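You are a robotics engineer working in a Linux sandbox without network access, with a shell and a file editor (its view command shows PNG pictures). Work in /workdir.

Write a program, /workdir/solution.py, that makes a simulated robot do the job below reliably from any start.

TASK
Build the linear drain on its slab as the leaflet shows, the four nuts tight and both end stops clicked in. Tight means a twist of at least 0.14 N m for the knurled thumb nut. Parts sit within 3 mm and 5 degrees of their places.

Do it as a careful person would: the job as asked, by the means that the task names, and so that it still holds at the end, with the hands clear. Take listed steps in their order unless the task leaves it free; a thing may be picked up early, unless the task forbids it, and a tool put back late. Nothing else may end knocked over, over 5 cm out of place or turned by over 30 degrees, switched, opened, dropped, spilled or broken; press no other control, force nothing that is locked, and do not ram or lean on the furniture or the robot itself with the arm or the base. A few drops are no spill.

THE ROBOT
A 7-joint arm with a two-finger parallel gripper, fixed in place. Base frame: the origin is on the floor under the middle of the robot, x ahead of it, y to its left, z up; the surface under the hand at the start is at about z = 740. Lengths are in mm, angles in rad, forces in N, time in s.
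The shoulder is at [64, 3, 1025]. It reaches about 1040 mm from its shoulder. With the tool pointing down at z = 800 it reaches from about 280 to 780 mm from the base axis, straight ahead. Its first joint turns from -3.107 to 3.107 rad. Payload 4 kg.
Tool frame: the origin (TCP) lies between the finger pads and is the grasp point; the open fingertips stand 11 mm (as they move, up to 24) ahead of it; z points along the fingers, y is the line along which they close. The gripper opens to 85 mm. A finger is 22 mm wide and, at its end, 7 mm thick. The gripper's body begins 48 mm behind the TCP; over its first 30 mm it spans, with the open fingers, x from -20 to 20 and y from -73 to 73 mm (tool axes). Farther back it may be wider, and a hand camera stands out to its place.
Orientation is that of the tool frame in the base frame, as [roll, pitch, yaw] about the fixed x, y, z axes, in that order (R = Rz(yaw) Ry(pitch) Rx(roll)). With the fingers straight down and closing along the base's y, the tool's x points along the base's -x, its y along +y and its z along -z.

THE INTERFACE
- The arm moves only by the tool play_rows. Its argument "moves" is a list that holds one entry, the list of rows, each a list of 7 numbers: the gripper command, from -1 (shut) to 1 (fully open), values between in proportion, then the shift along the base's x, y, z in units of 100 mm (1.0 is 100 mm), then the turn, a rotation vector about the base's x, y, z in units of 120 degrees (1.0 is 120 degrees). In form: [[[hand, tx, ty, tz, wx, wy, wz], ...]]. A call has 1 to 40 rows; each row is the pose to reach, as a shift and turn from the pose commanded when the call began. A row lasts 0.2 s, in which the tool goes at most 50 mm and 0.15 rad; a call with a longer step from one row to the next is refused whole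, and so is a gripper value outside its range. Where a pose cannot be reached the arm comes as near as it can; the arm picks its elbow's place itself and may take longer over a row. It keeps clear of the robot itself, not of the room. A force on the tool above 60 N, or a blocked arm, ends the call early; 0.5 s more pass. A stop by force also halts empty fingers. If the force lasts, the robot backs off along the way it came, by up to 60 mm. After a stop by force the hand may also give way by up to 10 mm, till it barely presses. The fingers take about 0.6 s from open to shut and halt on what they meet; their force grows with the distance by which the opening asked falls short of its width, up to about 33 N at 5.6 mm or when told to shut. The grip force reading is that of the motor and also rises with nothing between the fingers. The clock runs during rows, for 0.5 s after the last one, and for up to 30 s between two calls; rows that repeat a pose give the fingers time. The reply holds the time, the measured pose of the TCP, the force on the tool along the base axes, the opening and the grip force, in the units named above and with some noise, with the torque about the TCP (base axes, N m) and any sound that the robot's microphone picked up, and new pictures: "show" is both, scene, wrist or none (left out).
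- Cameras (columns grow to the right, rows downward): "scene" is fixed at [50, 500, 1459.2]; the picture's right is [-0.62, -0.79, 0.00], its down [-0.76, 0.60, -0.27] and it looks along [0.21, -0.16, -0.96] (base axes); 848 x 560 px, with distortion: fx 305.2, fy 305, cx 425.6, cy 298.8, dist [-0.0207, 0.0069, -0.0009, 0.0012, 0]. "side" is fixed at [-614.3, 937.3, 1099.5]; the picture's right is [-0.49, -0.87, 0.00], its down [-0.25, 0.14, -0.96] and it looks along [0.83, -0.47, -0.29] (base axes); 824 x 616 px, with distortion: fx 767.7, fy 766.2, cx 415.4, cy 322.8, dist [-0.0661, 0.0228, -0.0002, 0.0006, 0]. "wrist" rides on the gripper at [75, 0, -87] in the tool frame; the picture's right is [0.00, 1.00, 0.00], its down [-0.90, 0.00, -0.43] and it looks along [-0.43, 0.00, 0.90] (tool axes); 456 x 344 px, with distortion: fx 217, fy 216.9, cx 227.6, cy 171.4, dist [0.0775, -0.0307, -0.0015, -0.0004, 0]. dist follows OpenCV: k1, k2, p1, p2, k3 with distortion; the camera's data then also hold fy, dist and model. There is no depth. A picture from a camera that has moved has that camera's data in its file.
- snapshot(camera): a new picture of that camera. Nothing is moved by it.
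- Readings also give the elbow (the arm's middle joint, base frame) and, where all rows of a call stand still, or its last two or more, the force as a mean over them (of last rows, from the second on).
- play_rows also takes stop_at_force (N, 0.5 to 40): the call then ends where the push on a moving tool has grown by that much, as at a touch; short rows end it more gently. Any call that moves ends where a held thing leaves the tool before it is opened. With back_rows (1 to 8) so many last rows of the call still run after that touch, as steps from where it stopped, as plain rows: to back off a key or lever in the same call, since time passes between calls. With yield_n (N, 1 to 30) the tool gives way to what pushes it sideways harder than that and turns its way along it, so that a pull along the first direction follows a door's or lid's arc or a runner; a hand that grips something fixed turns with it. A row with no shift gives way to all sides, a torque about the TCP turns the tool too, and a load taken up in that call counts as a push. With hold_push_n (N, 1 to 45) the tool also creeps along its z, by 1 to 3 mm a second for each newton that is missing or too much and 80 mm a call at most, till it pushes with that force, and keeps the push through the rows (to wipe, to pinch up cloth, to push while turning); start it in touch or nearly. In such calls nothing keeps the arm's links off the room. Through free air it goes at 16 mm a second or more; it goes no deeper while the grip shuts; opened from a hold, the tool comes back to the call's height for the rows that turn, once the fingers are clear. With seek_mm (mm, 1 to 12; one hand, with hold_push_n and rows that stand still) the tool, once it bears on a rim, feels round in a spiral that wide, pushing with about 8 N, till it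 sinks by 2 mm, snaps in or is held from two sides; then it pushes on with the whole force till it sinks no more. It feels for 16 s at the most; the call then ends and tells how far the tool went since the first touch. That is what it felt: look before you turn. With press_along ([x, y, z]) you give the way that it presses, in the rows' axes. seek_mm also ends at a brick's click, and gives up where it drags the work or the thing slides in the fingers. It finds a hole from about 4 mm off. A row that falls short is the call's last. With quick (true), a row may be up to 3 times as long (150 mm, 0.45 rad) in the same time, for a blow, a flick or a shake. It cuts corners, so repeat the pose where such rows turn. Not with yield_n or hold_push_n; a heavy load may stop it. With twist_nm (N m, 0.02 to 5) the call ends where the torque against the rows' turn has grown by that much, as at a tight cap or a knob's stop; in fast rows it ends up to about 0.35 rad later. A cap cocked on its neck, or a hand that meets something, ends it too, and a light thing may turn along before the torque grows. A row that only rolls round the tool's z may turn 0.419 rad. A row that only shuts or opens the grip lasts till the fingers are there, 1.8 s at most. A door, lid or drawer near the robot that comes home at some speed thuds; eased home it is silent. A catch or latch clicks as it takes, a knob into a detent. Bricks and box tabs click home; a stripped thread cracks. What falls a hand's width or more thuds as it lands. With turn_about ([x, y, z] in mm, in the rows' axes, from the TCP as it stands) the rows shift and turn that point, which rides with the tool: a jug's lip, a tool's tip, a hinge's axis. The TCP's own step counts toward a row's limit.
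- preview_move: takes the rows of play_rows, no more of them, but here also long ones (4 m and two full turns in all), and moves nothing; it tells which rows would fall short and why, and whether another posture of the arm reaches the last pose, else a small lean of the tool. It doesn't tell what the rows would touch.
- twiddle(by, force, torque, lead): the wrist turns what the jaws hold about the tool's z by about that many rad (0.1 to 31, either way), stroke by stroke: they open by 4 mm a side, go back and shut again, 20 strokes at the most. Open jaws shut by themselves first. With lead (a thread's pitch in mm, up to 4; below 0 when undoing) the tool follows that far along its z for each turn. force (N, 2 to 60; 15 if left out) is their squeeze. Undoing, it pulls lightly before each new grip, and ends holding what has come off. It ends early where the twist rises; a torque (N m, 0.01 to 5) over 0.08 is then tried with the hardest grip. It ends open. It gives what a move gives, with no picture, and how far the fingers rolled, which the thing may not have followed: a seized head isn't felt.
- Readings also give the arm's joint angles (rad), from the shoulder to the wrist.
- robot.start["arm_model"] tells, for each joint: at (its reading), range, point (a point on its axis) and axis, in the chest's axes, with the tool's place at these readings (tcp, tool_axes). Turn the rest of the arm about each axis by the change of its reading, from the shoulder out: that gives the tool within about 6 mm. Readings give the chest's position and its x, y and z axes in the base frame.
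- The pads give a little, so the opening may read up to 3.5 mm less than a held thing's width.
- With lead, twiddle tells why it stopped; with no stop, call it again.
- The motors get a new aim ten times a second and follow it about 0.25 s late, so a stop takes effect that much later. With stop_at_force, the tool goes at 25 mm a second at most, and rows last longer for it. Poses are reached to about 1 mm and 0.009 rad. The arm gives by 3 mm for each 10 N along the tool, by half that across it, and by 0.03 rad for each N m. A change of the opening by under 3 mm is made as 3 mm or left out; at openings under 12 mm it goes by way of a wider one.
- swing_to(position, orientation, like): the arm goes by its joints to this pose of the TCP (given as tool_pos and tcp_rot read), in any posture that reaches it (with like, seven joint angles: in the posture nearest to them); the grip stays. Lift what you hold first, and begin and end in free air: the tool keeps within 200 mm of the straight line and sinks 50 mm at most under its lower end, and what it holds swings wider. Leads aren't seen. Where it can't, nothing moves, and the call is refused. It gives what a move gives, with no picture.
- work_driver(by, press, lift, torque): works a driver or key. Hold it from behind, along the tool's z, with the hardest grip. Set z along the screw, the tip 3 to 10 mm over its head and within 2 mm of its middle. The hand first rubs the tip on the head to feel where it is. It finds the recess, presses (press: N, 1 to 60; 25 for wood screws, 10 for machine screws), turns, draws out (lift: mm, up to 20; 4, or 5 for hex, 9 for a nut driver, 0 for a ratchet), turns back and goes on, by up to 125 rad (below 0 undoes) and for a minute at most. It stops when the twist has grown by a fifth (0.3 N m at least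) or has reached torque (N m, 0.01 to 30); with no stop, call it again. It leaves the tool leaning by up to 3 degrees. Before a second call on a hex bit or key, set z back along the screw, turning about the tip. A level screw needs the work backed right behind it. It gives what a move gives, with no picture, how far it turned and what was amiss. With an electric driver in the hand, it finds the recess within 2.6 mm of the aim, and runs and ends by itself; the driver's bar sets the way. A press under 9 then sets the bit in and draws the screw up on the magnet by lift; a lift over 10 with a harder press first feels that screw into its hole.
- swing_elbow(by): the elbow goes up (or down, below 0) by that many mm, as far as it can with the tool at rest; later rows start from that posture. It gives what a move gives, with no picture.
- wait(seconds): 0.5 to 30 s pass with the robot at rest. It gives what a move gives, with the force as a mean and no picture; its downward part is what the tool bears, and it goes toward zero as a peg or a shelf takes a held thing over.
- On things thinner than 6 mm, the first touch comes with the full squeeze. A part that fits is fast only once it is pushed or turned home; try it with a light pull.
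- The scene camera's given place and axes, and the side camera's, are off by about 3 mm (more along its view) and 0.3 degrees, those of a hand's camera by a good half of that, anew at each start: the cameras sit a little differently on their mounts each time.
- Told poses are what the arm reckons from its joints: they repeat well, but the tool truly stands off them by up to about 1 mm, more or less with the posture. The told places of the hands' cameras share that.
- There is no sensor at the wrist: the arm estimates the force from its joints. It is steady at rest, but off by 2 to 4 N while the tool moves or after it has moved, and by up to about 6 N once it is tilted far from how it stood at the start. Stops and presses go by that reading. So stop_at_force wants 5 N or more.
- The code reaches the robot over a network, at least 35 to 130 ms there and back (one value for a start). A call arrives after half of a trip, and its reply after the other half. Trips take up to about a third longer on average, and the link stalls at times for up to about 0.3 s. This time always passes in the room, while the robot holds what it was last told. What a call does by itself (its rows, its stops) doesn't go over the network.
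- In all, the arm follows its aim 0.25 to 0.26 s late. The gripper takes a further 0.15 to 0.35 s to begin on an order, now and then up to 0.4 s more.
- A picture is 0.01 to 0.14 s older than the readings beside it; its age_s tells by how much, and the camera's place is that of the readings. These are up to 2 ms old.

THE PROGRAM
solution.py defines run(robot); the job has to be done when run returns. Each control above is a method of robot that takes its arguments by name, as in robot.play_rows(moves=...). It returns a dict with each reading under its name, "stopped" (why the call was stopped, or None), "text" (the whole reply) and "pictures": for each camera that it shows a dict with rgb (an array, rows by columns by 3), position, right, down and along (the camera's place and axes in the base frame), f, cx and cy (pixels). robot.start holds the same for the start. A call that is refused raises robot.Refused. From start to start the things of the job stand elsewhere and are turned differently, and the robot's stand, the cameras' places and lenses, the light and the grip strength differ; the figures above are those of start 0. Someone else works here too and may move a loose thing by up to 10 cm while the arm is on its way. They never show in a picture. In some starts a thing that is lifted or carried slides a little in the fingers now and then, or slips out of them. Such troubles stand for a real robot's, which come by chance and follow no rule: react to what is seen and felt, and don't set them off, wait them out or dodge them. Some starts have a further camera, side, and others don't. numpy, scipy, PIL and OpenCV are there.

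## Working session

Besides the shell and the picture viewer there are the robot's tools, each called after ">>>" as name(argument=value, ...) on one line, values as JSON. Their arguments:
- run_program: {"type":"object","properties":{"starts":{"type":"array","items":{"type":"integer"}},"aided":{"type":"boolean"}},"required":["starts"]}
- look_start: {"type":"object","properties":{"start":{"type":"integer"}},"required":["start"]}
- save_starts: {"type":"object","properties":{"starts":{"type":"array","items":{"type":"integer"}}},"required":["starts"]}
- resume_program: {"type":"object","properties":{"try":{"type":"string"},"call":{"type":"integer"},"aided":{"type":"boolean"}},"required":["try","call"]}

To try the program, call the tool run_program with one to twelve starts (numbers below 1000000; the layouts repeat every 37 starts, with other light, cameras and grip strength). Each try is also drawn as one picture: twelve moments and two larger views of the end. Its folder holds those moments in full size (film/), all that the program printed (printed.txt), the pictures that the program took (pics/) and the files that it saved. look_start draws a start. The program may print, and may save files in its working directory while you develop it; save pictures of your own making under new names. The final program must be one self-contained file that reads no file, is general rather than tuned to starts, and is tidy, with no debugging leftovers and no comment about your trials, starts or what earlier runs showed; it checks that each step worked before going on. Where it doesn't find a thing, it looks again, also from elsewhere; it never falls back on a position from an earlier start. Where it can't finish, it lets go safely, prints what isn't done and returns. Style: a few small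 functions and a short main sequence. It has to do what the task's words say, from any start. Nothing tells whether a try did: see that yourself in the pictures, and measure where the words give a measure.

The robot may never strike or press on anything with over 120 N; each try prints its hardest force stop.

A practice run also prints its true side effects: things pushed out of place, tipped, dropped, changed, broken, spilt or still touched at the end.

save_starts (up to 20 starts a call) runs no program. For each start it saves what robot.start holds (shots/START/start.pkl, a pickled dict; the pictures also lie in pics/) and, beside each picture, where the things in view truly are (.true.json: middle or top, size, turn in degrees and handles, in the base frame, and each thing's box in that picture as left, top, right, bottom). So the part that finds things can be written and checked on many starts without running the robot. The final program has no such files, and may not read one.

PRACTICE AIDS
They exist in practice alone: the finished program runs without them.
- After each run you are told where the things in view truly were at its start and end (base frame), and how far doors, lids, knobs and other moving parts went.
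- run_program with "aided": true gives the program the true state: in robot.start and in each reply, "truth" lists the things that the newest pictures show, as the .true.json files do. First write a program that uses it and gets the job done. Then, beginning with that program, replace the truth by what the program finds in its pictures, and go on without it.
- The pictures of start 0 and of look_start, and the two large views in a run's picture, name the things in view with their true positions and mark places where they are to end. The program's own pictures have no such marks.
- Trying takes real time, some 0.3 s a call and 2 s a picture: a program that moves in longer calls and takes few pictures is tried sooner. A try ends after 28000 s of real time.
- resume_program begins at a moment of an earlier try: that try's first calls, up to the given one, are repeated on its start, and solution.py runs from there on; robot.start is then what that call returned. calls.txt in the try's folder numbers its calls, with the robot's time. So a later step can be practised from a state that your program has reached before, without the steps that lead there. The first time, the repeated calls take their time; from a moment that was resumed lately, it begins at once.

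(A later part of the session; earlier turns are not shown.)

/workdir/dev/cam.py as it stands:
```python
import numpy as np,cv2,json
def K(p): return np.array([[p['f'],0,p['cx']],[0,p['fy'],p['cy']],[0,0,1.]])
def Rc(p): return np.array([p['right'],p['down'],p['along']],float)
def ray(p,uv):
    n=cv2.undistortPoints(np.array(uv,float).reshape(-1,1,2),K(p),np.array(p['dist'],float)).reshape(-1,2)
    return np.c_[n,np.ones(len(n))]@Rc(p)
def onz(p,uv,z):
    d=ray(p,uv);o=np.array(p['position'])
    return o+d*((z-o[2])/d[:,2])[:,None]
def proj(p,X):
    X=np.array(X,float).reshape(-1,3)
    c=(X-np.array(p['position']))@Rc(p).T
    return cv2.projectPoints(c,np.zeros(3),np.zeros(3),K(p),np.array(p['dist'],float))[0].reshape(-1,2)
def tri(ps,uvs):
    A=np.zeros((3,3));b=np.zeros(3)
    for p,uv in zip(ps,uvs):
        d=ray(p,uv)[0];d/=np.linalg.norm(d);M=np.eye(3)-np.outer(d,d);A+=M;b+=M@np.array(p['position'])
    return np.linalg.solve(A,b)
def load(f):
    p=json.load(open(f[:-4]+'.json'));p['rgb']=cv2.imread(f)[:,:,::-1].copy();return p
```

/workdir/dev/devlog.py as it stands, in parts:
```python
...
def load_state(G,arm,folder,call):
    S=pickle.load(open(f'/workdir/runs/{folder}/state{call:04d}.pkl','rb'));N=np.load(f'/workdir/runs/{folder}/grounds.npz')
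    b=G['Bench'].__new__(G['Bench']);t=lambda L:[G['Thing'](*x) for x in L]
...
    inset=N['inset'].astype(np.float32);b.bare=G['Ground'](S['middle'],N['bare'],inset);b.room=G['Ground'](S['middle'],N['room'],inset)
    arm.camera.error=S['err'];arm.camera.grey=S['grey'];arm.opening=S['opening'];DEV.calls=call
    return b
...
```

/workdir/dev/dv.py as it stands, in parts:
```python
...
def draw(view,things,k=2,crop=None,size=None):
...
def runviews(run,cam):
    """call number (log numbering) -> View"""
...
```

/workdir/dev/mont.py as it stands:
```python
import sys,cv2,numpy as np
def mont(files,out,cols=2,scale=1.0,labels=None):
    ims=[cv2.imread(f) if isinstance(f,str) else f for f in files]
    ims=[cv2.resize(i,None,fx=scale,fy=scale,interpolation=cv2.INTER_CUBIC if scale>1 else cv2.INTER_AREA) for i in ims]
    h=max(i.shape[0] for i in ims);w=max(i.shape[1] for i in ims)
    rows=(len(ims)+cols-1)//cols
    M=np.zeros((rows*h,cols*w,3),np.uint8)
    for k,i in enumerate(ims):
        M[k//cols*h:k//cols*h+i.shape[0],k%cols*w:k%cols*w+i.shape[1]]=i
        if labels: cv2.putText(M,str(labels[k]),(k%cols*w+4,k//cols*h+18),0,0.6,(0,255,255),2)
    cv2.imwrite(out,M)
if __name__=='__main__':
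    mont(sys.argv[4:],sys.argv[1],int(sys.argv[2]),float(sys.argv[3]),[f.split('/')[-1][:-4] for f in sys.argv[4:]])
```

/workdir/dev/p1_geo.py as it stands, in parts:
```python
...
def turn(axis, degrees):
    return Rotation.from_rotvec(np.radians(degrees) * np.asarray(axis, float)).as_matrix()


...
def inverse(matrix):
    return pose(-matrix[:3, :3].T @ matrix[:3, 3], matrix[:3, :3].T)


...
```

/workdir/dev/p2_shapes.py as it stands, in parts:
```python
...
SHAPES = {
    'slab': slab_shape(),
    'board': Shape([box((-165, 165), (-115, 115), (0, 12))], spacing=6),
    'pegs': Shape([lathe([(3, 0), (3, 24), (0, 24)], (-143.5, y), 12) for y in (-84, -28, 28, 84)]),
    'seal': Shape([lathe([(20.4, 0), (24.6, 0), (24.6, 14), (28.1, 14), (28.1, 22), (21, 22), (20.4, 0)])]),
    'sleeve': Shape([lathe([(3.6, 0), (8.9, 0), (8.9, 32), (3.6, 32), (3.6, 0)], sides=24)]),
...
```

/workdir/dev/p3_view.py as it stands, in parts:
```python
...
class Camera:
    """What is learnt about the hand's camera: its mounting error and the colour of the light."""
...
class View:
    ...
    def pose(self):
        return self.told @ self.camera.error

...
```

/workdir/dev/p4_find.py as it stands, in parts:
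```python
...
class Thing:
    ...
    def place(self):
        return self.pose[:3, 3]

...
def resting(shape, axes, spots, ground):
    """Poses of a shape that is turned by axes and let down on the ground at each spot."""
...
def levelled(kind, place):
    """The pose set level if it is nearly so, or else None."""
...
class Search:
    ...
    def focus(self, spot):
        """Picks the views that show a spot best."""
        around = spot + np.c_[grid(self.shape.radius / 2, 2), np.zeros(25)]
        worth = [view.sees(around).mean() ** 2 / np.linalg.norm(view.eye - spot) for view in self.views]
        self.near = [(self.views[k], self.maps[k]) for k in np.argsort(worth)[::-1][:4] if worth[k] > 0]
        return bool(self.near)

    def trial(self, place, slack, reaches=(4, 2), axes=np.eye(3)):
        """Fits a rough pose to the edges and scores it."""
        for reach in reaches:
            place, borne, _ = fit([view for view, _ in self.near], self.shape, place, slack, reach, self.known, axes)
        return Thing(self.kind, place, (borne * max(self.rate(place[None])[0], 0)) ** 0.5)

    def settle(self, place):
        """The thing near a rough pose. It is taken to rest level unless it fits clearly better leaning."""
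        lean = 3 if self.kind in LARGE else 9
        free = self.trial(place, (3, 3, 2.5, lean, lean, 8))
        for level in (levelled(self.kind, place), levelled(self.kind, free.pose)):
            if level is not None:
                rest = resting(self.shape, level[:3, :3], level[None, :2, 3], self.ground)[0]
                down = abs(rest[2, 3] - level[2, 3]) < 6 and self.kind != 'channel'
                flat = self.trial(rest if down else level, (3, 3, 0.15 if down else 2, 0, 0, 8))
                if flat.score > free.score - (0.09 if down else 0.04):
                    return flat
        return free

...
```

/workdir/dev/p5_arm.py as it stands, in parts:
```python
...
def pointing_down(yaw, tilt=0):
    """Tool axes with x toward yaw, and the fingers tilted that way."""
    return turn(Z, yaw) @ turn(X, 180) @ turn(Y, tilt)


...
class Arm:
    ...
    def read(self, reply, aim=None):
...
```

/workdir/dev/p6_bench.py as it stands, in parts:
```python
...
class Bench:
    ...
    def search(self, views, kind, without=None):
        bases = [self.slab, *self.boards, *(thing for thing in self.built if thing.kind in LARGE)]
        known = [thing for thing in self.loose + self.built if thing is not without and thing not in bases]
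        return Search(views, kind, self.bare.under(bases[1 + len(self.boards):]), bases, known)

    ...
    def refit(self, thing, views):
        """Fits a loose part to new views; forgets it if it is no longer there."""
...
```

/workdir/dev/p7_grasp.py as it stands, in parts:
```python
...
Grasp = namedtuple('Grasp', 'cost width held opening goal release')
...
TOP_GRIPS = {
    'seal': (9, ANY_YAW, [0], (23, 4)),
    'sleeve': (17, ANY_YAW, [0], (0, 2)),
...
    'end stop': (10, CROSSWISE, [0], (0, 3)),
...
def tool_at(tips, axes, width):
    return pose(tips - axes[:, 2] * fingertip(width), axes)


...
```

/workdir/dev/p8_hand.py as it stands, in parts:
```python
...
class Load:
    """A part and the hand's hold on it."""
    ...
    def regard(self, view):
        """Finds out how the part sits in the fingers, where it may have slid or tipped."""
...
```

```bash
cd /workdir/dev; cat p6_bench.py p7_grasp.py
```

```text
from p5_arm import *


# ---------------------------------------------------------------- knowing the bench

KIT = {'channel': 1, 'carrier': 1, 'sleeve': 4, 'sieve': 1, 'bridge': 2, 'strip': 3, 'trap': 1, 'seal': 1,
       'end stop': 2, 'nut': 4}


def calibrate(arm, slab):
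    """Turns the hand over the slab to learn the camera's errors and the slab's true place."""
    bearing, views = heading(slab.place - SHOULDER), []
    yaw = bearing - 90 + wrapped(heading(slab.pose[:3, 0]) - bearing + 90, 180)
    slab.pose = pose(np.r_[slab.place[:2], TABLE + 20], turn(Z, yaw))
    for spin, tilt, height in ((0, 22, 150), (-70, -15, 120), (-130, 0, 110), (0, 0, 90), (70, -15, 120), (130, 0, 110)):
        axes = pointing_down(bearing + spin, tilt)
        if arm.follow(way_between(arm.aim, pose(slab.place - height * axes[:, 2], axes))):
            views.append(arm.look())
    for reach in (8, 4, 2):
        slab.pose = fit(views, slab.shape, slab.pose, (9, 9, 0.7, 0.1, 0.1, 3), reach, calibrate=True)[0]
    spots = apply(slab.pose, np.c_[grid(12, 7) * (1.9, 1), np.zeros(225)])
    arm.camera.grey = np.median(np.concatenate([sample(view.rgb, view.project(spots[view.sees(spots)])) for view in views]), 0)
    note('slab', slab, difference(arm.camera.error, np.eye(4)) * [1, 1, 1, 1e3, 1e3, 1e3], arm.camera.grey)  # DEV
    return views


def find_slab(arm):
    """Looks round from high up. Returns the slab and the views of it."""
    for bearing, radius in ((60, 560), (85, 560), (30, 560), (0, 520), (120, 520), (-45, 520), (-90, 520)):
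        target = np.r_[SHOULDER[:2], TABLE] + turn(Z, bearing) @ X * radius
        goal, raised = vantage(target, 450, bearing, 14), shifted(arm.aim, Z * 80)
        if arm.swing_to(goal) or arm.follow(way_between(arm.aim, raised) + way_between(raised, goal)):
            views = [arm.look()]
            for slab in Search(views, 'slab', Ground(target)).find(1, target, 450):
                return slab, views + calibrate(arm, slab)
    raise Mishap('the slab is nowhere to be seen')


def chart(views, slab, boards):
    """The bare bench, and the same with slopes rising wherever something other than its top shows behind or beside."""
    bare = Ground(slab.place - 20 * Z).under([slab, *boards])
    spots = bare.middle + grid(5, 150).reshape(301, 301, 2)[:300, :300] + 2
    points = np.dstack([spots, np.full((300, 300), TABLE)])
    total = sum(sample(np.dstack([view.tint('brown'), view.free]), view.project(points)) for view in views)
    top = np.where(bare(spots) > TABLE + 5, 1, total[..., 0] / (total[..., 1] + 0.1))
    patches = ndimage.label(ndimage.gaussian_filter(top, 4) > 0.4)[0]
    clear = ndimage.distance_transform_edt(ndimage.distance_transform_edt(patches != patches[150, 150]) < 12) > 11
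    inset = 5 * (ndimage.distance_transform_edt(clear) - ndimage.distance_transform_edt(~clear))
    slopes = (-1.75 * inset).clip(0, 280) * (apply(inverse(slab.pose), points)[..., 1] > -100)
    bare.inset, slopes = (cv2.resize(image.astype(np.float32), (1500, 1500)) for image in (inset, slopes))
    return bare, Ground(slab.place, bare.heights + slopes, bare.inset).under(Thing('pegs', board.pose) for board in boards)


class Bench:
    """Where the slab, the boards, the loose parts and the built parts are."""

    def __init__(self, arm):
        self.arm, self.loose, self.built, self.load = arm, [], [], None
        self.mishaps, self.luck = 0, np.random.default_rng(1)
        self.slab, views = find_slab(arm)
        table = Ground(self.slab.place - 20 * Z)
        self.room = table.under([self.slab])
        views = views[:1] + [self.view_of(apply(self.slab.pose, (300 * side, -30, 0)), 400) for side in SIDES]
        self.boards = Search(views, 'board', table, known=[self.slab]).find(2, self.slab.place, 550)
        for board in self.boards:
            away = heading(self.slab.pose[:3, 1])
            board.pose = pose(np.r_[board.place[:2], self.slab.place[2] - 14], turn(Z, away + wrapped(heading(board.pose[:3, 0]) - away, 180)))
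        self.bare, self.room = chart(views, self.slab, self.boards)
        self.seek(views, ('channel', 'carrier'), TABLE + 15)
        for board in self.boards:
            if not any(np.linalg.norm(thing.place - board.place) < 170 for thing in self.loose):
                self.seek(self.sweep(board), KIT, TABLE + 15)

    def whim(self):
        """A chance cost that grows with the mishaps in a row, so that a new try goes another way."""
        return self.luck.uniform(0, 0.6 * self.mishaps)

    def ground(self, *without):
        return self.room.under(thing for thing in self.loose + self.built if thing not in without)

    def view_of(self, target, distance, *more):
        """A picture of a spot from about straight above, or from as near to that as the arm gets."""
        bearing, ground, goals = heading(target - SHOULDER), self.ground().under(more), []
        for spin, tilt in product((0, -40, 40, -80, 80), (13, 0, -12, 25, 37)):
            goal = vantage(target, distance, bearing + spin, tilt)
            crowding = max(0, 15 - ground.clearance(goal, *hand_points(OPEN, OPEN, 0)))
            goals.append((min(strain(goal), 99) + abs(tilt - 13) / 30 + abs(spin) / 200 + crowding / 20, shifted(goal, Z * crowding)))
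        self.arm.opening = OPEN
        self.arm.travel(min(goals, key=lambda entry: entry[0])[1], ground)
        return self.arm.look()

    def sweep(self, base):
        """Pictures from all over a board or the slab."""
        centre = apply(inverse(self.slab.pose), base.place) + np.r_[self.luck.uniform(-12, 12, 2), 0]
        return [self.view_of(apply(self.slab.pose, centre + (x, y, 0)), 250)
                for x, y in ((-80, 90), (-80, -10), (-80, -120), (80, -120), (80, -10), (80, 90))]

    def search(self, views, kind, without=None):
        bases = [self.slab, *self.boards, *(thing for thing in self.built if thing.kind in LARGE)]
        known = [thing for thing in self.loose + self.built if thing is not without and thing not in bases]
        return Search(views, kind, self.bare.under(bases[1 + len(self.boards):]), bases, known)

    def missing(self, kind):
        return KIT[kind] - sum(thing.kind == kind for thing in self.loose + self.built)

    def seek(self, views, kinds, ceiling=np.inf, middle=None, reach=650):
        """Adds to the loose parts those of some kinds that are missing and show in the views."""
        for kind in filter(self.missing, kinds):
            self.loose += self.search(views, kind).find(self.missing(kind), self.slab.place if middle is None else middle, reach, ceiling)

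    def refit(self, thing, views):
        """Fits a loose part to new views; forgets it if it is no longer there."""
        search = self.search(views, thing.kind, thing)
        again = search.settle(thing.pose) if search.focus(thing.place) else Thing(thing.kind, thing.pose, 0)
        note('refit', again, difference(again.pose, thing.pose) * [1, 1, 1, 57, 57, 57])  # DEV
        thing.pose, thing.score = again.pose, again.score
        if thing.score < 0.6:
            self.loose.remove(thing)
        return thing.score >= 0.6

    def look_at(self, part):
        """Looks closely at a loose part and its neighbours, and seeks anew those that are not where they were."""
        view = self.view_of(part.place, max(170, 1.9 * part.shape.radius))
        near = [thing for thing in self.loose if thing is part or np.linalg.norm(thing.place - part.place) < 90 + thing.shape.radius
                and view.sees(apply(thing.pose, thing.shape.corners)).mean() > 0.95]
        gone = [thing.kind for thing in near if not self.refit(thing, [view])]
        self.seek([view], dict.fromkeys(gone), middle=part.place, reach=200)
        if part not in self.loose:
            raise Mishap(f'the {part.kind} is not where it was')
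        return view

    def look_round(self, kind):
        """Seeks a lost part around the hand."""
        hand = np.r_[self.arm.aim[:2, 3], TABLE + 12]
        self.seek([self.view_of(hand + 50 * side * self.slab.pose[:3, 0], 260) for side in SIDES], [kind], middle=hand, reach=260)

    def find(self, kind):
        """The loose parts of a kind; if none is known, they are sought all over the bench."""
        for base in (*self.boards, self.slab):
            if not any(thing.kind == kind for thing in self.loose):
                self.seek(self.sweep(base), [kind], np.inf if base is self.slab else TABLE + 15)
        return [thing for thing in self.loose if thing.kind == kind]
from p6_bench import *


# ---------------------------------------------------------------- choosing grasps

# held is the part's pose in tool axes and goal its pose where it is let go.
Grasp = namedtuple('Grasp', 'cost width held opening goal release')

# For building, a part is held from above: its width there, the tool's yaws and tilts on it,
# and where the fingertips are from its middle, across the grip and upward. The seal is held by its wall.
ANY_YAW, LENGTHWISE, CROSSWISE = range(0, 360, 15), (0, 180), (90, 270)
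TOP_GRIPS = {
    'seal': (9, ANY_YAW, [0], (23, 4)),
    'sleeve': (17, ANY_YAW, [0], (0, 2)),
    'channel': (58, LENGTHWISE, [0, 8, 16, 24, 32], (0, 9)),
    'nut': (22, ANY_YAW, [0], (0, 5.5)),
    'end stop': (10, CROSSWISE, [0], (0, 3)),
    'trap': (43.2, ANY_YAW, [0], (0, 5.5)),
    'sieve': (12, ANY_YAW, [0], (0, 5.5)),
    'bridge': (16, CROSSWISE, [0], (0, 0.5)),
    'carrier': (46, LENGTHWISE, [0, 8, 16], (0, -2.5)),
    'strip': (39, LENGTHWISE, [0], (0, 0.5)),
}
WIDEST_AT = {'seal': 7, 'sleeve': 0, 'nut': 5, 'trap': 8.5, 'sieve': 1.8}
REVERSIBLE = ('sleeve', 'end stop', 'strip')


def tool_at(tips, axes, width):
    return pose(tips - axes[:, 2] * fingertip(width), axes)


def room_for(tool, width, ground):
    """The cost of gripping something at this tool pose, and how far the fingers may be open there."""
    effort = strain(tool)
    for cramped, (play, margin) in enumerate(((7, 4), (5, 2.5), (3.5, 1.5), (2.5, 0.5))):
        opening = min(OPEN, round(width + 2 * play))
        if effort < np.inf and ground.clearance(tool, *hand_points(round(width), opening, margin)) > 0.8:
            return effort + cramped / 2, opening
    return np.inf, OPEN


def tilt_of(kind, place):
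    tilt = angle(place[:3, 2], Z)
    return min(tilt, 180 - tilt) if kind in REVERSIBLE else tilt


def building_grasp(bench, thing, seat):
    """The best grasp from above with which the part can go straight to its seat, or None."""
    width, yaws, tilts, tips = TOP_GRIPS[thing.kind]
    if angle(thing.pose[:3, 2], Z) > 32:
        return None
    ground, grasps = bench.ground(thing), []
    goals = [seat @ pose(axes=turn(Z, yaw)) for yaw in (ANY_YAW if thing.kind in ROUND else LENGTHWISE)]
    for yaw, tilt in product(yaws, tilts):
        held = inverse(tool_at(turn(Z, yaw) @ (0, *tips), pointing_down(yaw, tilt), width))
        cost, opening = room_for(thing.pose @ inverse(held), width, ground)
        if cost < np.inf:
            ends = [(*room_for(shifted(goal @ inverse(held), 3 * Z), width, ground), goal) for goal in goals]
            more, release, goal = min(ends, key=lambda end: end[0])
            grasps.append(Grasp(cost + more + tilt / 30 + bench.whim(), width, held, opening, goal, release))
    return min((grasp for grasp in grasps if grasp.cost < np.inf), key=lambda grasp: grasp.cost, default=None)


def pinches(thing):
    """Width, middle and direction of each way in which the fingers can close on a thing about level."""
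    axes, half = thing.pose[:3, :3], thing.shape.half
    ways = [(2 * half[k], thing.place, side * axes[:, k]) for k in range(3) for side in SIDES if half[k] < 40]
    if thing.kind in ROUND:
        level, waist = unit(np.cross(axes[:, 2], Z + 1e-3 * X)), apply(thing.pose, Z * WIDEST_AT[thing.kind])
        ways = ways[4:] + [(2 * half[0], waist, turn(axes[:, 2], spin) @ level) for spin in range(0, 360, 20)]
    return [way for way in ways if abs(way[2][2]) < 0.45]


def resting_tilts(kind, held):
    """The tool's tilts at which a held part would rest on level ground, each with its distance from upright."""
    x, _, z = held[:3, 0] if abs(held[1, 2]) > 0.7 else held[:3, 2]
    for step in (0, 90, -90, 180) + (72, -72) * (kind in ROUND and kind != 'sleeve'):
        tilt = wrapped(np.degrees(np.arctan2(x, -z)) + step)
        turned = pose(axes=pointing_down(0, tilt)) @ held
        tall = kind not in ROUND and (SHAPES[kind].corners @ turned[2, :3]).max() > 18
        if -36 < tilt < 66:
            yield tilt, tilt_of(kind, turned) / 12 + 20 * tall + abs(tilt) / 60


def free_spots(bench, thing, ground):
    """Level places with room around them, the handiest first."""
    spots = apply(bench.slab.pose, np.c_[grid(22, 22), np.zeros(45 * 45)])
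    spots[:, 2] = bench.bare(spots)
    disc = grid(0.1, 10)[np.linalg.norm(grid(0.1, 10), axis=1) <= 1]
    size = np.linalg.norm(thing.shape.half[:2]) if thing.kind not in ROUND else thing.shape.radius
    inner, outer = (ground(spots[:, None, :2] + disc * (size + more)) - spots[:, 2:] for more in (8, 32))
    inset = ground(spots, ground.inset)
    free = (np.abs(inner).max(1) < 1) & (outer.max(1) < 1) & (inset > size + 30)
    cost = np.linalg.norm(spots - thing.place, axis=1) / 300 + (spots[:, 2] < TABLE + 5) / 2 + (100 - inset).clip(0) / 60
    return [spots[k] for k in np.argsort(cost) if free[k]]


def landing(thing, held, width, tilt, spots, ground):
    """Cost, opening and pose for the best way to set a held part down at one of the spots."""
    ends = []
    for (rank, spot), yaw in product(enumerate(spots), range(0, 360, 30)):
        axes = pointing_down(yaw, tilt) @ held[:3, :3]
        goal = pose(spot - Z * (thing.shape.corners @ axes[2]).min(), axes)
        cost, release = room_for(goal @ inverse(held), width, ground)
        ends.append((cost + rank / 30, release, goal))
    return min(ends, key=lambda end: end[0], default=(np.inf, OPEN, None))


def turning_grasp(bench, thing):
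    """The best grasp for moving a part to a free place and setting it down as near upright as one turn gets it."""
    ground, options, grasps = bench.ground(thing), [], []
    for (width, middle, across), tilt in product(pinches(thing), (-36, -30, -24, -15, 0, 15, 30, 45, 60)):
        down = unit(across * across[2] - Z)
        axes = np.array([np.cross(across, down), across, down]).T @ turn(Y, tilt)
        for beyond in (9, 6, 4, 2.5):
            tool = tool_at(middle + beyond * axes[:, 2], axes, width)
            cost, opening = room_for(tool, width, ground)
            if cost < np.inf:
                held = inverse(tool) @ thing.pose
                cost += abs(tilt) / 60 + 5 / beyond + 3 * abs(across[2]) + bench.whim()
                options += [(cost + more, width, held, opening, last) for last, more in resting_tilts(thing.kind, held)]
    spots = free_spots(bench, thing, ground)[:60:3]
    for cost, width, held, opening, tilt in sorted(options, key=lambda option: option[0])[:40]:
        if not grasps or cost < min(grasp.cost for grasp in grasps) - 0.5:
            more, release, goal = landing(thing, held, width, tilt, spots, ground)
            grasps.append(Grasp(cost + more, width, held, opening, goal, release))
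    return min((grasp for grasp in grasps if grasp.cost < np.inf), key=lambda grasp: grasp.cost, default=None)
```

```bash
cd /workdir/dev; cat p8_hand.py p9_job.py; cat devlog.py dv.py build.py lg.sh t13.py
```

```text
from p7_grasp import *


# ---------------------------------------------------------------- taking, carrying and letting go

class Load:
    """A part and the hand's hold on it."""

    def __init__(self, bench, thing, grasp):
        self.bench, self.arm, self.thing, self.grasp, self.held = bench, bench.arm, thing, grasp, grasp.held

    def tool_for(self, place):
        return place @ inverse(self.held)

    def over(self, tool):
        """A pose above the tool's from which the fingers can slide down past the part."""
        up = unit(Z - tool[:3, 1] * tool[2, 1])
        return shifted(tool, up / up[2] * max(15, 6 - self.bench.ground().clearance(tool, *hand_points(0, OPEN, 0))))

    def in_hand(self):
        return self.arm.opening == 0 and max(self.grasp.width - 5, 3) < self.arm.width < self.grasp.width + 3.5

    def check(self):
        if not self.in_hand():
            raise Mishap(f'the {self.thing.kind} is not in the fingers')

    def take(self, view):
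        """Looks once more from just above the part, grips it and lifts it."""
        arm, bench, thing = self.arm, self.bench, self.thing
        arm.travel(self.over(self.tool_for(thing.pose)), bench.ground())
        views = [arm.look(), view]
        if not (bench.refit(thing, views[:1]) and bench.refit(thing, views)):
            raise Mishap(f'the {thing.kind} has moved')
        tool = self.tool_for(thing.pose)
        above, arm.opening, bench.load = self.over(tool), self.grasp.opening, self
        if not (arm.follow(arm.line(arm.aim, above) + [above] * 4) and arm.move(tool, 4, stop_at_force=8)):
            raise Mishap(f'the fingers did not get round the {thing.kind}')
        arm.grip(0)
        self.held = shifted(self.held, apply(inverse(arm.pose), tool[:3, 3]) * (1, 0, 1))
        self.check()
        bench.loose.remove(thing)
        arm.move(above, 8)
        self.check()

    def regard(self, view):
        """Finds out how the part sits in the fingers, where it may have slid or tipped."""
        search, tool, slack = Search([view], self.thing.kind, self.bench.bare), view.tool, (1, 0.15, 1, 0.2, 1.5, 0.2)
        if search.focus(tool[:3, 3]):
            slides = np.array(list(product(range(-6, 7, 2), [0], range(-4, 13, 2), [0], np.radians(range(-16, 17, 4)), [0])))
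            poses = np.array([tool @ nudged(self.held, slide) for slide in slides])
            likeliest = poses[(search.rate(poses) - np.abs(slides) @ (0.015, 0, 0.006, 0, 0.25, 0)).argmax()]
            kept, slid = (search.trial(place, slack, (3, 2), tool[:3, :3]) for place in (tool @ self.held, likeliest))
            note('held', self.thing.kind, *[x for t in (kept, slid) for x in (difference(inverse(tool) @ t.pose, self.held)[[0, 1, 2, 4]] * [1, 1, 1, 57], t.score)])  # DEV
            self.held = inverse(tool) @ (slid if slid.score > kept.score + 0.08 else kept).pose

    def carry(self, place):
        """Brings the part to a pose and returns the view from there."""
        arrived = self.arm.travel(self.tool_for(place), self.bench.ground(), apply(self.held, self.thing.shape.points))
        self.check()
        if not arrived:
            raise Mishap(f'the arm did not get there with the {self.thing.kind}')
        view = self.arm.look()
        self.regard(view)
        return view

    def let_go(self, opening):
        self.arm.grip(opening)
        self.bench.load = None
        self.arm.move(shifted(self.arm.aim, Z * 30), 8)

    def set_down(self, place, opening):
        self.carry(shifted(place, Z * 10))
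        self.arm.move(self.tool_for(place), 2, stop_at_force=6)
        self.let_go(opening)
        self.bench.loose.append(Thing(self.thing.kind, place))

    def put_aside(self):
        """Frees the hand after a mishap."""
        arm, ground = self.arm, self.bench.ground()
        if self.in_hand() and self.thing not in self.bench.loose:
            tilts = [tilt for tilt, _ in sorted(resting_tilts(self.thing.kind, self.held), key=lambda entry: entry[1])] + [0]
            spots = free_spots(self.bench, Thing(self.thing.kind, arm.pose @ self.held), ground)[:60:3]
            cost, opening, place = landing(self.thing, self.held, self.grasp.width, tilts[0], spots, ground)
            if cost < np.inf:
                return self.set_down(place, opening)
        self.let_go(max(self.grasp.opening, arm.width + 4))


def turn_over(bench, thing, view):
    """Moves a part to a free place and sets it down there nearer to upright."""
    grasp = turning_grasp(bench, thing)
    if grasp is None:
        raise Mishap(f'there is no way to grip the {thing.kind}')
    note('turning', thing, grasp.cost, grasp.width, grasp.opening, 'tool', (thing.pose @ inverse(grasp.held))[:3, 1:3].T.ravel(), Thing(thing.kind, grasp.goal), (grasp.goal @ inverse(grasp.held))[:3, 2])  # DEV
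    load = Load(bench, thing, grasp)
    load.take(view)
    load.set_down(grasp.goal, grasp.release)


def fetch(bench, kind, seat):
    """Takes a part of the kind from above, turning it upright first if need be."""
    for _ in range(4):
        things = bench.find(kind)
        if not things:
            raise Mishap(f'no {kind} is to be seen')
        thing = min(things, key=lambda other: tilt_of(kind, other.pose) / 30 - other.place[2] / 20 + 3 * bench.whim())
        view = bench.look_at(thing)
        if kind in REVERSIBLE and thing.pose[2, 2] < 0:
            thing.pose = thing.pose @ pose(axes=turn(X, 180))
        grasp = building_grasp(bench, thing, seat)
        if grasp:
            note('building', thing, grasp.cost, grasp.opening, grasp.release, heading((thing.pose @ inverse(grasp.held))[:3, 0]), heading((grasp.goal @ inverse(grasp.held))[:3, 0]))  # DEV
            load = Load(bench, thing, grasp)
            load.take(view)
            return load
        turn_over(bench, thing, view)
    raise Mishap(f'the {kind} does not stay upright')
from p8_hand import *


# ---------------------------------------------------------------- the job

# For each kind, in the leaflet's order: what it is built on, where its underside sits on that,
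# how high over its seat it first meets something, and the push that it is given.
Step = namedtuple('Step', 'host spots entry push')
STEPS = {
    'seal': Step('slab', [(0, 0, 8)], 14, 12),
    'sleeve': Step('slab', [(x, y, 0) for x, y in STUDS], 48, 0),
    'channel': Step('slab', [(0, 0, 12)], 18, 15),
    'nut': Step('slab', [(x, y, 35) for x, y in STUDS], 13, 0),
    'end stop': Step('channel', [(131 * side, 0, -0.5) for side in SIDES], 24, 32),
    'trap': Step('channel', [(0, 0, -17.5)], 17, 15),
    'sieve': Step('channel', [(0, 0, -6.1)], 16, 0),
    'bridge': Step('channel', [(70 * side, 0, -0.5) for side in SIDES], 24, 0),
    'carrier': Step('channel', [(0, 0, 23)], 9, 0),
    'strip': Step('carrier', [(x, 0, -2.5) for x in (0, 81, -81)], 7, 0),
}
THREAD, TWIST = 6.5, 0.22


def host_of(bench, kind):
    return next(thing for thing in [bench.slab, *bench.built] if thing.kind == STEPS[kind].host)


def seat_of(bench, kind, spot):
    return host_of(bench, kind).pose @ pose(spot + Z * SHAPES[kind].half[2])


def line_up(load, local):
    """Holds the part just over its seat, and returns the seat as the picture from there shows it."""
    bench, kind = load.bench, load.thing.kind
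    host = host_of(bench, kind)
    view = load.carry(shifted(host.pose @ local, Z * (STEPS[kind].entry + 7)))
    blockers = [thing for thing in [*bench.built, Thing(kind, view.tool @ load.held)] if thing is not host]
    seen, borne, length = fit([view], host.shape, host.pose, (1, 1, 0.2, 0, 0, 0.2), 4, blockers)
    note('host', difference(seen, host.pose)[[0, 1, 2, 5]] * [1, 1, 1, 57], borne, length)  # DEV
    if host is not bench.slab:
        host.pose = seen
    return seen @ local


def lower(load, goal):
    """Lets the part down into its seat, feeling for the way if it catches. Tells whether it got there."""
    arm, kind = load.arm, load.thing.kind
    step, tool = STEPS[kind], load.tool_for(goal)
    home = tool[2, 3] + 2.5 + {'nut': THREAD, 'end stop': 2}.get(kind, 0)
    arm.move(shifted(tool, Z * (step.entry + 4)), 5)
    arm.move(shifted(tool, -Z), 2, stop_at_force=6)
    note('lowered', difference(arm.pose, tool)[:3])  # DEV
    if load.in_hand() and arm.pose[2, 3] > home:
        arm.stay(10, hold_push_n=10, seek_mm=3, press_along=[0, 0, -1])
        note('sought', difference(arm.pose, tool)[:3])  # DEV
    if load.in_hand() and step.push and arm.pose[2, 3] < home + 3:
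        arm.stay(8, hold_push_n=step.push, press_along=[0, 0, -1])
        note('pushed', difference(arm.pose, tool)[:3])  # DEV
    load.check()
    return arm.pose[2, 3] < home


def screw(arm, by, lead):
    """Turns the nut between the fingers, and tells whether it took the full twist."""
    arm.call('twiddle', by=by, force=15, torque=TWIST, lead=lead)
    arm.opening = arm.width
    return 'torque asked for' in str(arm.reply['stopped'])


def withdraw(arm):
    """Lifts the hand and rolls the wrist away from its stops."""
    arm.move(shifted(arm.aim, Z * 30), 8)
    arm.move(nudged(arm.aim, np.r_[0, 0, 0, -0.4 * arm.reply['joint angles'][6] * Z]))


def install(bench, kind, spot):
    seat = seat_of(bench, kind, spot)
    load = fetch(bench, kind, seat)
    local = inverse(host_of(bench, kind).pose) @ load.grasp.goal
    if not any(lower(load, line_up(load, local)) for _ in range(3)):
        raise Mishap(f'the {kind} does not go into its seat')
    if kind == 'nut':
        screw(bench.arm, 4, 1.0)
        bench.load = None
        withdraw(bench.arm)
    else:
        load.let_go(load.grasp.release)


def seated(bench, kind, spot):
    """The part, if one of two pictures shows it at its seat."""
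    seat = shifted(seat_of(bench, kind, spot), Z * THREAD * (kind == 'nut') / 2)
    for aside in (0, 45):
        view = bench.view_of(seat[:3, 3] + aside * seat[:3, 1], max(160, 1.5 * SHAPES[kind].radius) + aside, Thing(kind, seat))
        search = Search([view], kind, bench.bare, [bench.slab, *bench.built])
        search.focus(seat[:3, 3])
        thing = search.trial(seat, (1.5, 1.5, 0.2 + 2 * (kind == 'nut'), 0, 0, 1.5))
        note('inspected', kind, difference(thing.pose, seat)[[0, 1, 2, 5]] * [1, 1, 1, 57], thing.score)  # DEV
        if thing.score > 0.55 and np.linalg.norm(thing.place[:2] - seat[:2, 3]) < 3.5:
            return thing
    return None


def reach_for(bench, seat, height, width, opening):
    """Brings the fingertips to a height over the middle of a seat, closing along the channel."""
    arm = bench.arm
    tool = min((seat @ tool_at(Z * height, pointing_down(yaw), width) for yaw in CROSSWISE), key=strain)
    arm.opening = opening
    arm.travel(shifted(tool, Z * 16), bench.ground())
    arm.move(tool, 2.5, stop_at_force=6)
    return tool


def tighten(bench, seat):
    """Screws a nut down until it takes the twist."""
    reach_for(bench, seat, 8, 22, 34)
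    tight = any(screw(bench.arm, 25, 0.2) for _ in range(4))
    withdraw(bench.arm)
    if not tight:
        raise Mishap('a nut does not get tight')


def press(bench, seat, top, push):
    """Presses on a part with shut fingers, and tells how far it still stands over its seat."""
    arm = bench.arm
    tool = reach_for(bench, seat, top, 0, 0)
    arm.stay(8, hold_push_n=push)
    proud = arm.pose[2, 3] - tool[2, 3]
    note('pressed', proud)  # DEV
    arm.move(shifted(tool, Z * 20), 5)
    return proud


def secure(bench, kind, seat):
    if kind == 'nut':
        tighten(bench, seat)
        if press(bench, seat, 14, 5) > 2.5:
            note('NUT HIGH')  # DEV
    if kind == 'end stop' and 'snap' not in bench.arm.heard and press(bench, seat, 16, 42) > 1.5:
        raise Mishap('an end stop does not click in')


def build(bench, kind, spot):
    """Builds one part in and makes sure of it, trying again after mishaps."""
    bench.arm.heard, trouble = '', None
    for bench.mishaps in range(8):
        try:
            if bench.load:
                bench.load.put_aside()
            lost = trouble and bench.missing(kind)
            thing = lost and seated(bench, kind, spot)
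            if not thing:
                if lost:
                    bench.look_round(kind)
                install(bench, kind, spot)
                thing = seated(bench, kind, spot)
            if not thing:
                raise Mishap(f'the {kind} is not in its seat')
            bench.built.append(thing)
            try:
                return secure(bench, kind, seat_of(bench, kind, spot))
            except Mishap:
                bench.built.pop()
                raise
        except Mishap as mishap:
            note('MISHAP', mishap)  # DEV
            trouble = mishap
    raise trouble


def run(robot):
    arm, bench = Arm(robot), None
    work = [(kind, spot) for kind, step in STEPS.items() for spot in step.spots]
    try:
        bench = dev_bench(globals(), arm, work)  # DEV
        bench = bench or Bench(arm)
        while work:
            save_state(bench)  # DEV
            build(bench, *work[0])
            work.pop(0)
        save_state(bench)  # DEV
        print('The drain is built.')
    except Mishap as mishap:
        print(f'Stopped, as {mishap}. Not done: {", ".join(kind for kind, _ in work)}.')
        if bench and bench.load:
            bench.load.put_aside()
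    arm.move(shifted(arm.aim, Z * 80))
import numpy as np,os,time,pickle,re
import cv2; cv2.setNumThreads(1)
try:
    from threadpoolctl import threadpool_limits; threadpool_limits(1)
except Exception: pass
np.set_printoptions(precision=2,suppress=True,linewidth=250)
class DEV:
    out=None;calls=0
def note(*a):
    t=' '.join(f'{x:.2f}' if isinstance(x,(float,np.floating)) else str(x) for x in a)
    t=re.sub(r' +',' ',t).replace('[ ','[').replace(' ]',']')
    if DEV.out=='print': print(t)
    elif DEV.out is None:
        with open('log.txt','a') as f: print(t,file=f)
def note_reply(name,r,options):
    DEV.calls+=1
    rest=[l for l in r['text'].split('\n') if not l.startswith(('chest','elbow','joint','time','tool_pos','tcp_rot','wrist_','width','gripper_f')) and l.strip()]
    note(f'  #{DEV.calls}',name,{k:v for k,v in options.items() if k not in('moves','position','orientation','like')} or '',f"t{r['time']}",np.array(r['tool_pos']),'F',np.array(r['wrist_force']),'w',r['width'],'g',r['gripper_force'],'q',np.round(r['joint angles'],1),re.sub(r'; the commanded pose.*?got','',' | '.join(rest))[:400],'STOP' if r['stopped'] else '')
def keep(name,x):
    pickle.dump(x,open(name+'.pkl','wb'))
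def save_state(b,first=False):
    if not os.path.exists('grounds.npz'): np.savez_compressed('grounds.npz',bare=b.bare.heights.astype(np.float32),room=b.room.heights.astype(np.float32),inset=b.bare.inset.astype(np.float16))
    t=lambda L:[(x.kind,x.pose,x.score) for x in L]
    keep(f'state{DEV.calls:04d}',dict(slab=t([b.slab]),boards=t(b.boards),loose=t(b.loose),built=t(b.built),err=b.arm.camera.error,grey=b.arm.camera.grey,middle=b.bare.middle,aim=b.arm.aim,opening=b.arm.opening))
    note('STATE',DEV.calls,'built',len(b.built),'loose',len(b.loose),f'cpu {time.process_time():.0f}')
def load_state(G,arm,folder,call):
    S=pickle.load(open(f'/workdir/runs/{folder}/state{call:04d}.pkl','rb'));N=np.load(f'/workdir/runs/{folder}/grounds.npz')
    b=G['Bench'].__new__(G['Bench']);t=lambda L:[G['Thing'](*x) for x in L]
    b.arm=arm;b.slab=t(S['slab'])[0];b.boards=t(S['boards']);b.loose=t(S['loose']);b.built=t(S['built']);b.mishaps=0;b.load=None;b.luck=np.random.default_rng(1)
    inset=N['inset'].astype(np.float32);b.bare=G['Ground'](S['middle'],N['bare'],inset);b.room=G['Ground'](S['middle'],N['room'],inset)
    arm.camera.error=S['err'];arm.camera.grey=S['grey'];arm.opening=S['opening'];DEV.calls=call
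    return b
def dev_bench(G,arm,work):
    """On a resumed try, loads the state named in /workdir/dev/resume.txt."""
    if arm.robot.start['time']<1:
        import json; json.dump(arm.robot.start.get('truth'),open('truth.json','w'));return None
    folder,call=open('/workdir/dev/resume.txt').read().split();b=load_state(G,arm,folder,int(call));del work[:len(b.built)];return b
# dev helpers for the tidy library
import sys,glob,json,re,time
from p3_view import *
from cam import load
from mont import mont
np.set_printoptions(precision=2,suppress=True,linewidth=200)
CAM=pose((75,0,-87),np.array([[0,1,0],[-.902,0,-.4318],[-.4318,0,.902]]).T)
def loadview(f,camera,width=85):
    p=load(f);C=pose(p['position'],Rotation.from_matrix(np.array([p['right'],p['down'],p['along']]).T).as_matrix())
    return View(p,C@inverse(CAM),width,camera)
def draw(view,things,k=2,crop=None,size=None):
    U=[]
    for shape,place in things:
        i,o=shape.edges(apply(inverse(place),view.eye));u=view.project(apply(place,shape.points[i]));U.append(u[sample(view.free,u)>.5])
    lo=np.zeros(2,int);im=view.rgb.clip(0,255).astype(np.uint8)[:,:,::-1]
    if crop is not None:
        c=view.project(things[0][1][:3,3]);r=int(crop*217/np.linalg.norm(things[0][1][:3,3]-view.eye));lo=(c-r).astype(int)
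        im=cv2.getRectSubPix(im,(2*r+1,2*r+1),tuple(map(float,lo+r)));k=size/(2*r+1)
    im=cv2.resize(im,None,fx=k,fy=k,interpolation=cv2.INTER_CUBIC)
    for u in U:
        for a in u: cv2.circle(im,tuple(((a-lo+.5)*k).astype(int)),1 if k>2.5 else 0,(0,0,255),-1)
    return im
def show(T): 
    return f"{T[:3,3]} z{T[:3,2]} yaw{heading(T[:3,0]):.2f}"
NAMES={'outlet seal':'seal','height sleeve':'sleeve','drain channel':'channel','support bridge':'bridge','odour trap':'trap','hair sieve':'sieve','tile carrier':'carrier','stone strip':'strip','knurled thumb nut':'nut','end stop':'end stop'}
def truth(d):
    T=json.load(open(d+'/truth.json'));return T['things'] if isinstance(T,dict) else T
import pickle
def state(run,call=None):
    from p4_find import Thing
    f=sorted(glob.glob(f'/workdir/runs/{run}/state*.pkl'));f=f[-1] if call is None else f'/workdir/runs/{run}/state{call:04d}.pkl'
    S=pickle.load(open(f,'rb'));cam=Camera();cam.error=S['err'];cam.grey=S['grey']
    for k in('slab','boards','loose','built'): S[k]=[Thing(*x) for x in S[k]]
    S['slab']=S['slab'][0];S['cam']=cam;return S
def runviews(run,cam):
    """call number (log numbering) -> View"""
    L=[l for l in open(f'/workdir/runs/{run}/log.txt') if l.startswith(' #') and "'show'" in l]
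    F=[f for f in sorted(glob.glob(f'/workdir/runs/{run}/pics/*_wrist.png'))]
    F=F[len(F)-len(L):]
    class Lazy(dict):
        def __getitem__(s,k):
            v=dict.__getitem__(s,k)
            if isinstance(v,tuple): v=loadview(v[0],cam,v[1]);s[k]=v
            return v
    return Lazy({int(l.split()[0][1:]):(f,float(re.search(r' w ([\d.]+)',l).group(1))) for l,f in zip(L,F)})
import sys,glob,re
dev='--final' not in sys.argv
files=sorted(glob.glob('/workdir/dev/p[0-9]_*.py'))+[a for a in sys.argv[1:] if a.endswith('.py')]
out=''
for f in files:
    s=open(f).read();s=re.sub(r'^from p\d_\w+ import \*\n','',s,flags=re.M)
    if not dev: s=''.join(l for l in s.splitlines(True) if '# DEV' not in l)
    out+=s
open('/workdir/solution.py','w').write(out);compile(out,'solution.py','exec');print(out.count('\n'),'lines')
#!/bin/bash
# compact log: lg.sh folder from to [all]
awk -v a=$2 -v b=$3 '{ if (match($0,/^ #[0-9]+/)) n=substr($0,3,RLENGTH-2)+0; if (n>=a && n<=b) print }' /workdir/runs/$1/log.txt | sed -E 's/play_rows //; s/ q \[[^]]*\]//; s/mean force: \[[^]]*\]//; s/([0-9]\.[0-9])0 /\1 /g' | { if [ -z "$4" ]; then grep -v "'show': 'wrist'"; else cat; fi; } | cut -c1-${W:-330}
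# offline: in-hand search, settle, seated scores (present / absent)
from dv import *
from p9_job import *
DEV.out='print'
class FakeArm: pass
def bench(run,call):
    a=FakeArm();a.camera=Camera();b=load_state(globals(),a,run,call);return b
b=bench('014_start0',132);b.bare.heights[:]-=.9;V=runviews('017_start0',b.arm.camera);print(list(V))
es=[t for t in b.loose if t.kind=='end stop'][0]
b.refit(es,[V[134]]);b.refit(es,[V[136]]);b.refit(es,[V[134],V[136]])
ca=[t for t in b.loose if t.kind=='carrier'][0];b.refit(ca,[V[234]])
b2=bench('017_start0',232)
for t in b2.built[6:]:
    out=[]
    for c in (150,167,184,200,216,232):
        v=V[c]
        if v.sees(t.place[None])[0]:
            s=Search([v],t.kind,b2.bare,[b2.slab]+b2.built[:b2.built.index(t)]);s.focus(t.place);r=s.trial(t.pose,(1.5,1.5,.2,0,0,1.5));out.append(f'{c}:{r.score:.2f}({np.linalg.norm(r.place-t.place):.1f})')
    print(t.kind,*out)
V0=runviews('014_start0',b.arm.camera);V1=runviews('015_start0',b.arm.camera);V2=runviews('016_start0',b.arm.camera)
for kind,spot,views,built in (('seal',(0,0,8),[V0[48],V0[65],V1[56],V1[63]],[]),('sleeve',(85,56.5,0),[V0[48],V0[65],V0[81]],[]),('sleeve',(85,-56.5,0),[V0[48],V0[65],V0[81]],[]),('nut',(85,-56.5,35),[V0[132],V[150],V2[157]],b.built)):
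    seat=seat_of(b,kind,spot);out=[]
    for v in views:
        s=Search([v],kind,b.bare,[b.slab]+built);s.focus(seat[:3,3]);r=s.trial(seat,(1.5,1.5,.2,0,0,1.5));out.append(f'{r.score:.2f}({np.linalg.norm(r.place-seat[:3,3]):.1f})')
    print(kind,*out)
# in hand
for kind,c,yaw in (('end stop',142,90),('end stop',160,90),('trap',177,0),('sieve',194,0),('bridge',210,90),('bridge',226,90)):
    w,_,_,tips=TOP_GRIPS[kind];held=inverse(tool_at(turn(Z,yaw)@(0,*tips),pointing_down(yaw),w))
    for off in ((0,0,0),(0,-5,0),(3,0,8)):
        L=Load(b,Thing(kind,pose()),Grasp(0,w,nudged(held,np.r_[off[0],0,off[1],0,np.radians(off[2]),0]),0,0,0));L.regard(V[c])
```

```bash
cd /workdir/dev; cat > t14.py <<'EOF'
from dv import *
from p9_job import *
DEV.out='print'
class FakeArm: pass
def bench(run,call):
    a=FakeArm();a.camera=Camera();b=load_state(globals(),a,run,call);return b
b=bench('014_start0',132);b.bare.heights[:]-=.9;V=runviews('017_start0',b.arm.camera);print(list(V))
ca=[t for t in b.loose if t.kind=='carrier'][0];print(ca)
v=V[234];s=b.search([v],'carrier',ca);s.focus(ca.place)
free=s.trial(ca.pose,(3,3,2.5,3,3,8));print(free)
lev=levelled('carrier',ca.pose);rest=resting(s.shape,lev[:3,:3],lev[None,:2,3],s.ground)[0]
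flat=s.trial(rest,(3,3,.15,0,0,8));print(flat)
ims=[draw(v,[(t.shape,t.pose)],k=2.2) for t in (free,flat)]
cv2.imwrite('m1.png',np.vstack(ims))
EOF
python3 t14.py
```

```text
[134, 136, 142, 150, 152, 154, 160, 167, 169, 171, 177, 184, 186, 188, 194, 200, 202, 204, 210, 216, 218, 220, 226, 232, 234, 236, 238, 240, 242, 244, 246, 248]
<carrier [  3.6 659.7 754.5] z[ 0.03 -0.03  1.  ] x43.2 s1.02>
<carrier [  3.  659.4 752.8] z[ 0.09 -0.09  0.99] x43.5 s1.03>
<carrier [  2.8 659.1 755.3] z[-0.  0.  1.] x43.5 s0.92>
```

View /workdir/dev/m1.png

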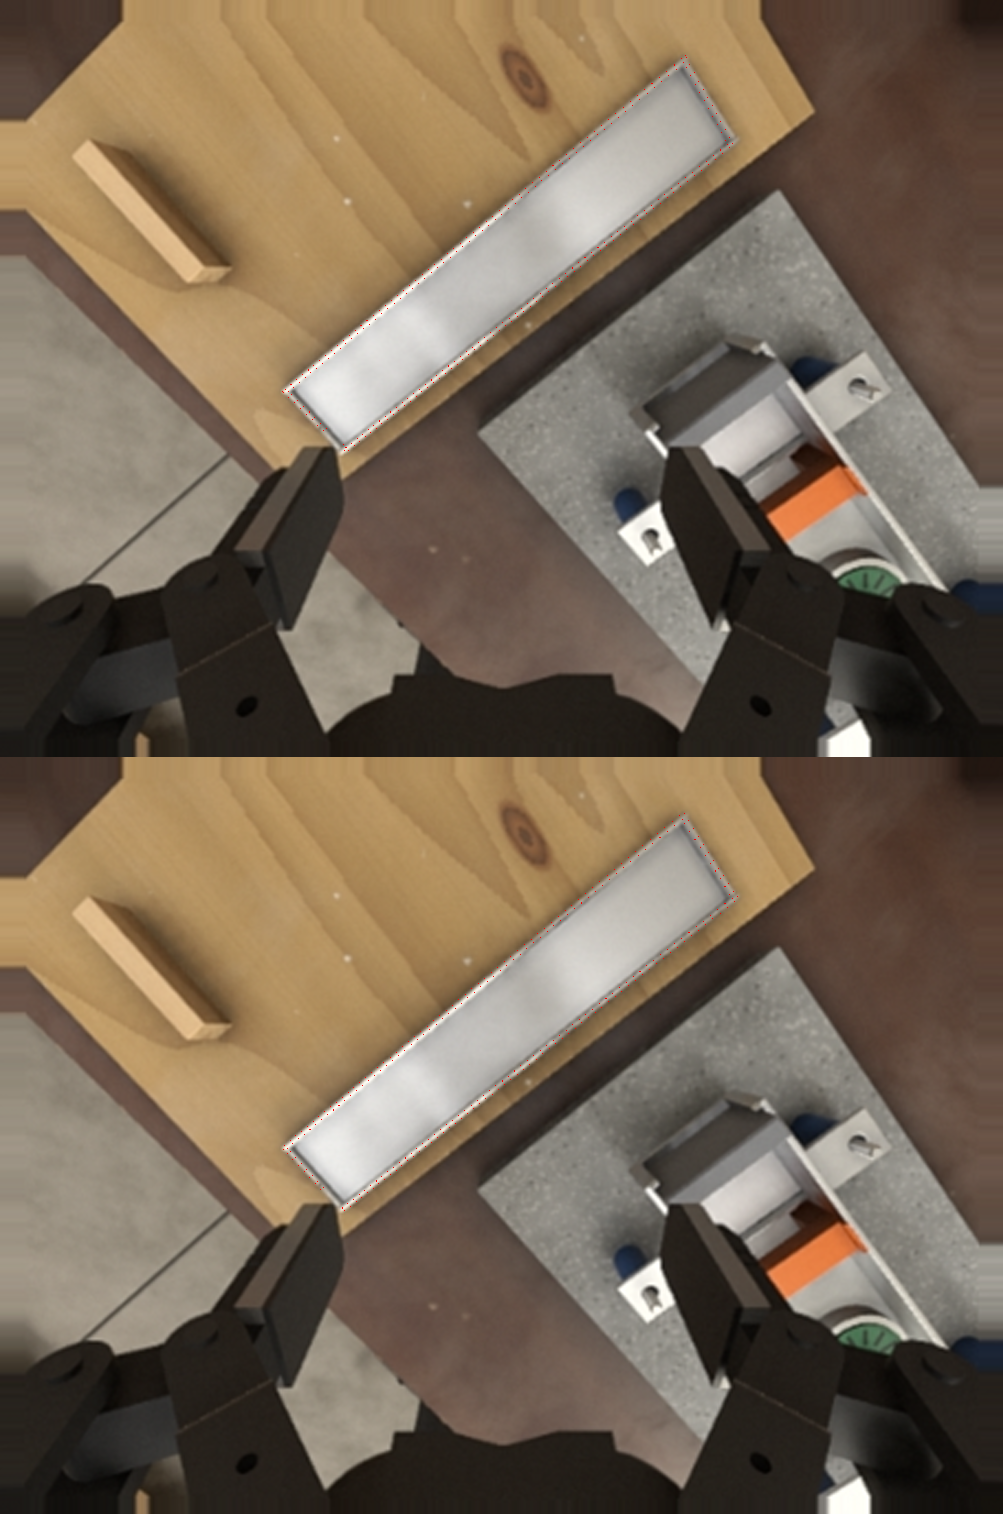

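```bash
cd /workdir/dev; python3 - <<'EOF'
s=open('p4_find.py').read()
s=s.replace("""        free = self.trial(place, (3, 3, 2.5, lean, lean, 8))
        for level""","""        free = self.trial(place, (3, 3, 2.5, lean, lean, 8))
        sunk = resting(self.shape, free.pose[:3, :3], free.pose[None, :2, 3], self.ground)[0, 2, 3] - free.place[2]
        for level""")
s=s.replace("if flat.score > free.score - (0.09 if down else 0.04):","if flat.score > free.score - (0.09 + 0.03 * np.clip(sunk - 1, 0, 5) if down else 0.04):")
open('p4_find.py','w').write(s)
EOF
cat > t15.py <<'EOF'
from dv import *
from p9_job import *
DEV.out='print'
class FakeArm: pass
def bench(run,call):
    a=FakeArm();a.camera=Camera();b=load_state(globals(),a,run,call);return b
b=bench('014_start0',132);b.bare.heights[:]-=.9;V=runviews('017_start0',b.arm.camera)
ca=[t for t in b.loose if t.kind=='carrier'][0];b.refit(ca,[V[234]])
rows=[]
for kind,c,yaw in (('bridge',210,90),('bridge',226,90),('sieve',194,0)):
    w,_,_,tips=TOP_GRIPS[kind];held=inverse(tool_at(turn(Z,yaw)@(0,*tips),pointing_down(yaw),w))
    L=Load(b,Thing(kind,pose()),Grasp(0,w,held,0,0,0));L.regard(V[c])
    rows.append(np.hstack([draw(V[c],[(SHAPES[kind],V[c].tool@h)],crop=38,size=500) for h in (held,L.held)]))
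cv2.imwrite('m1.png',np.vstack(rows))
EOF
python3 t15.py
```

```text
refit <carrier [2.8 659.1 755.3] z[-0. 0. 1.] x43.5 s0.92> [-0.79 -0.67 0.84 -1.66 -1.62 0.3]
held bridge [-0.3 0.01 -0.19 0.45] 0.68 [-2.09 -0.03 1.86 -1.05] 0.77
held bridge [0.16 0.01 0.44 -0.22] 0.62 [-2.24 0. 0.7 -0.74] 0.80
held sieve [-1.05 -0.01 0.58 0.1] 0.67 [-2.01 0.03 2.14 0.11] 0.69
```

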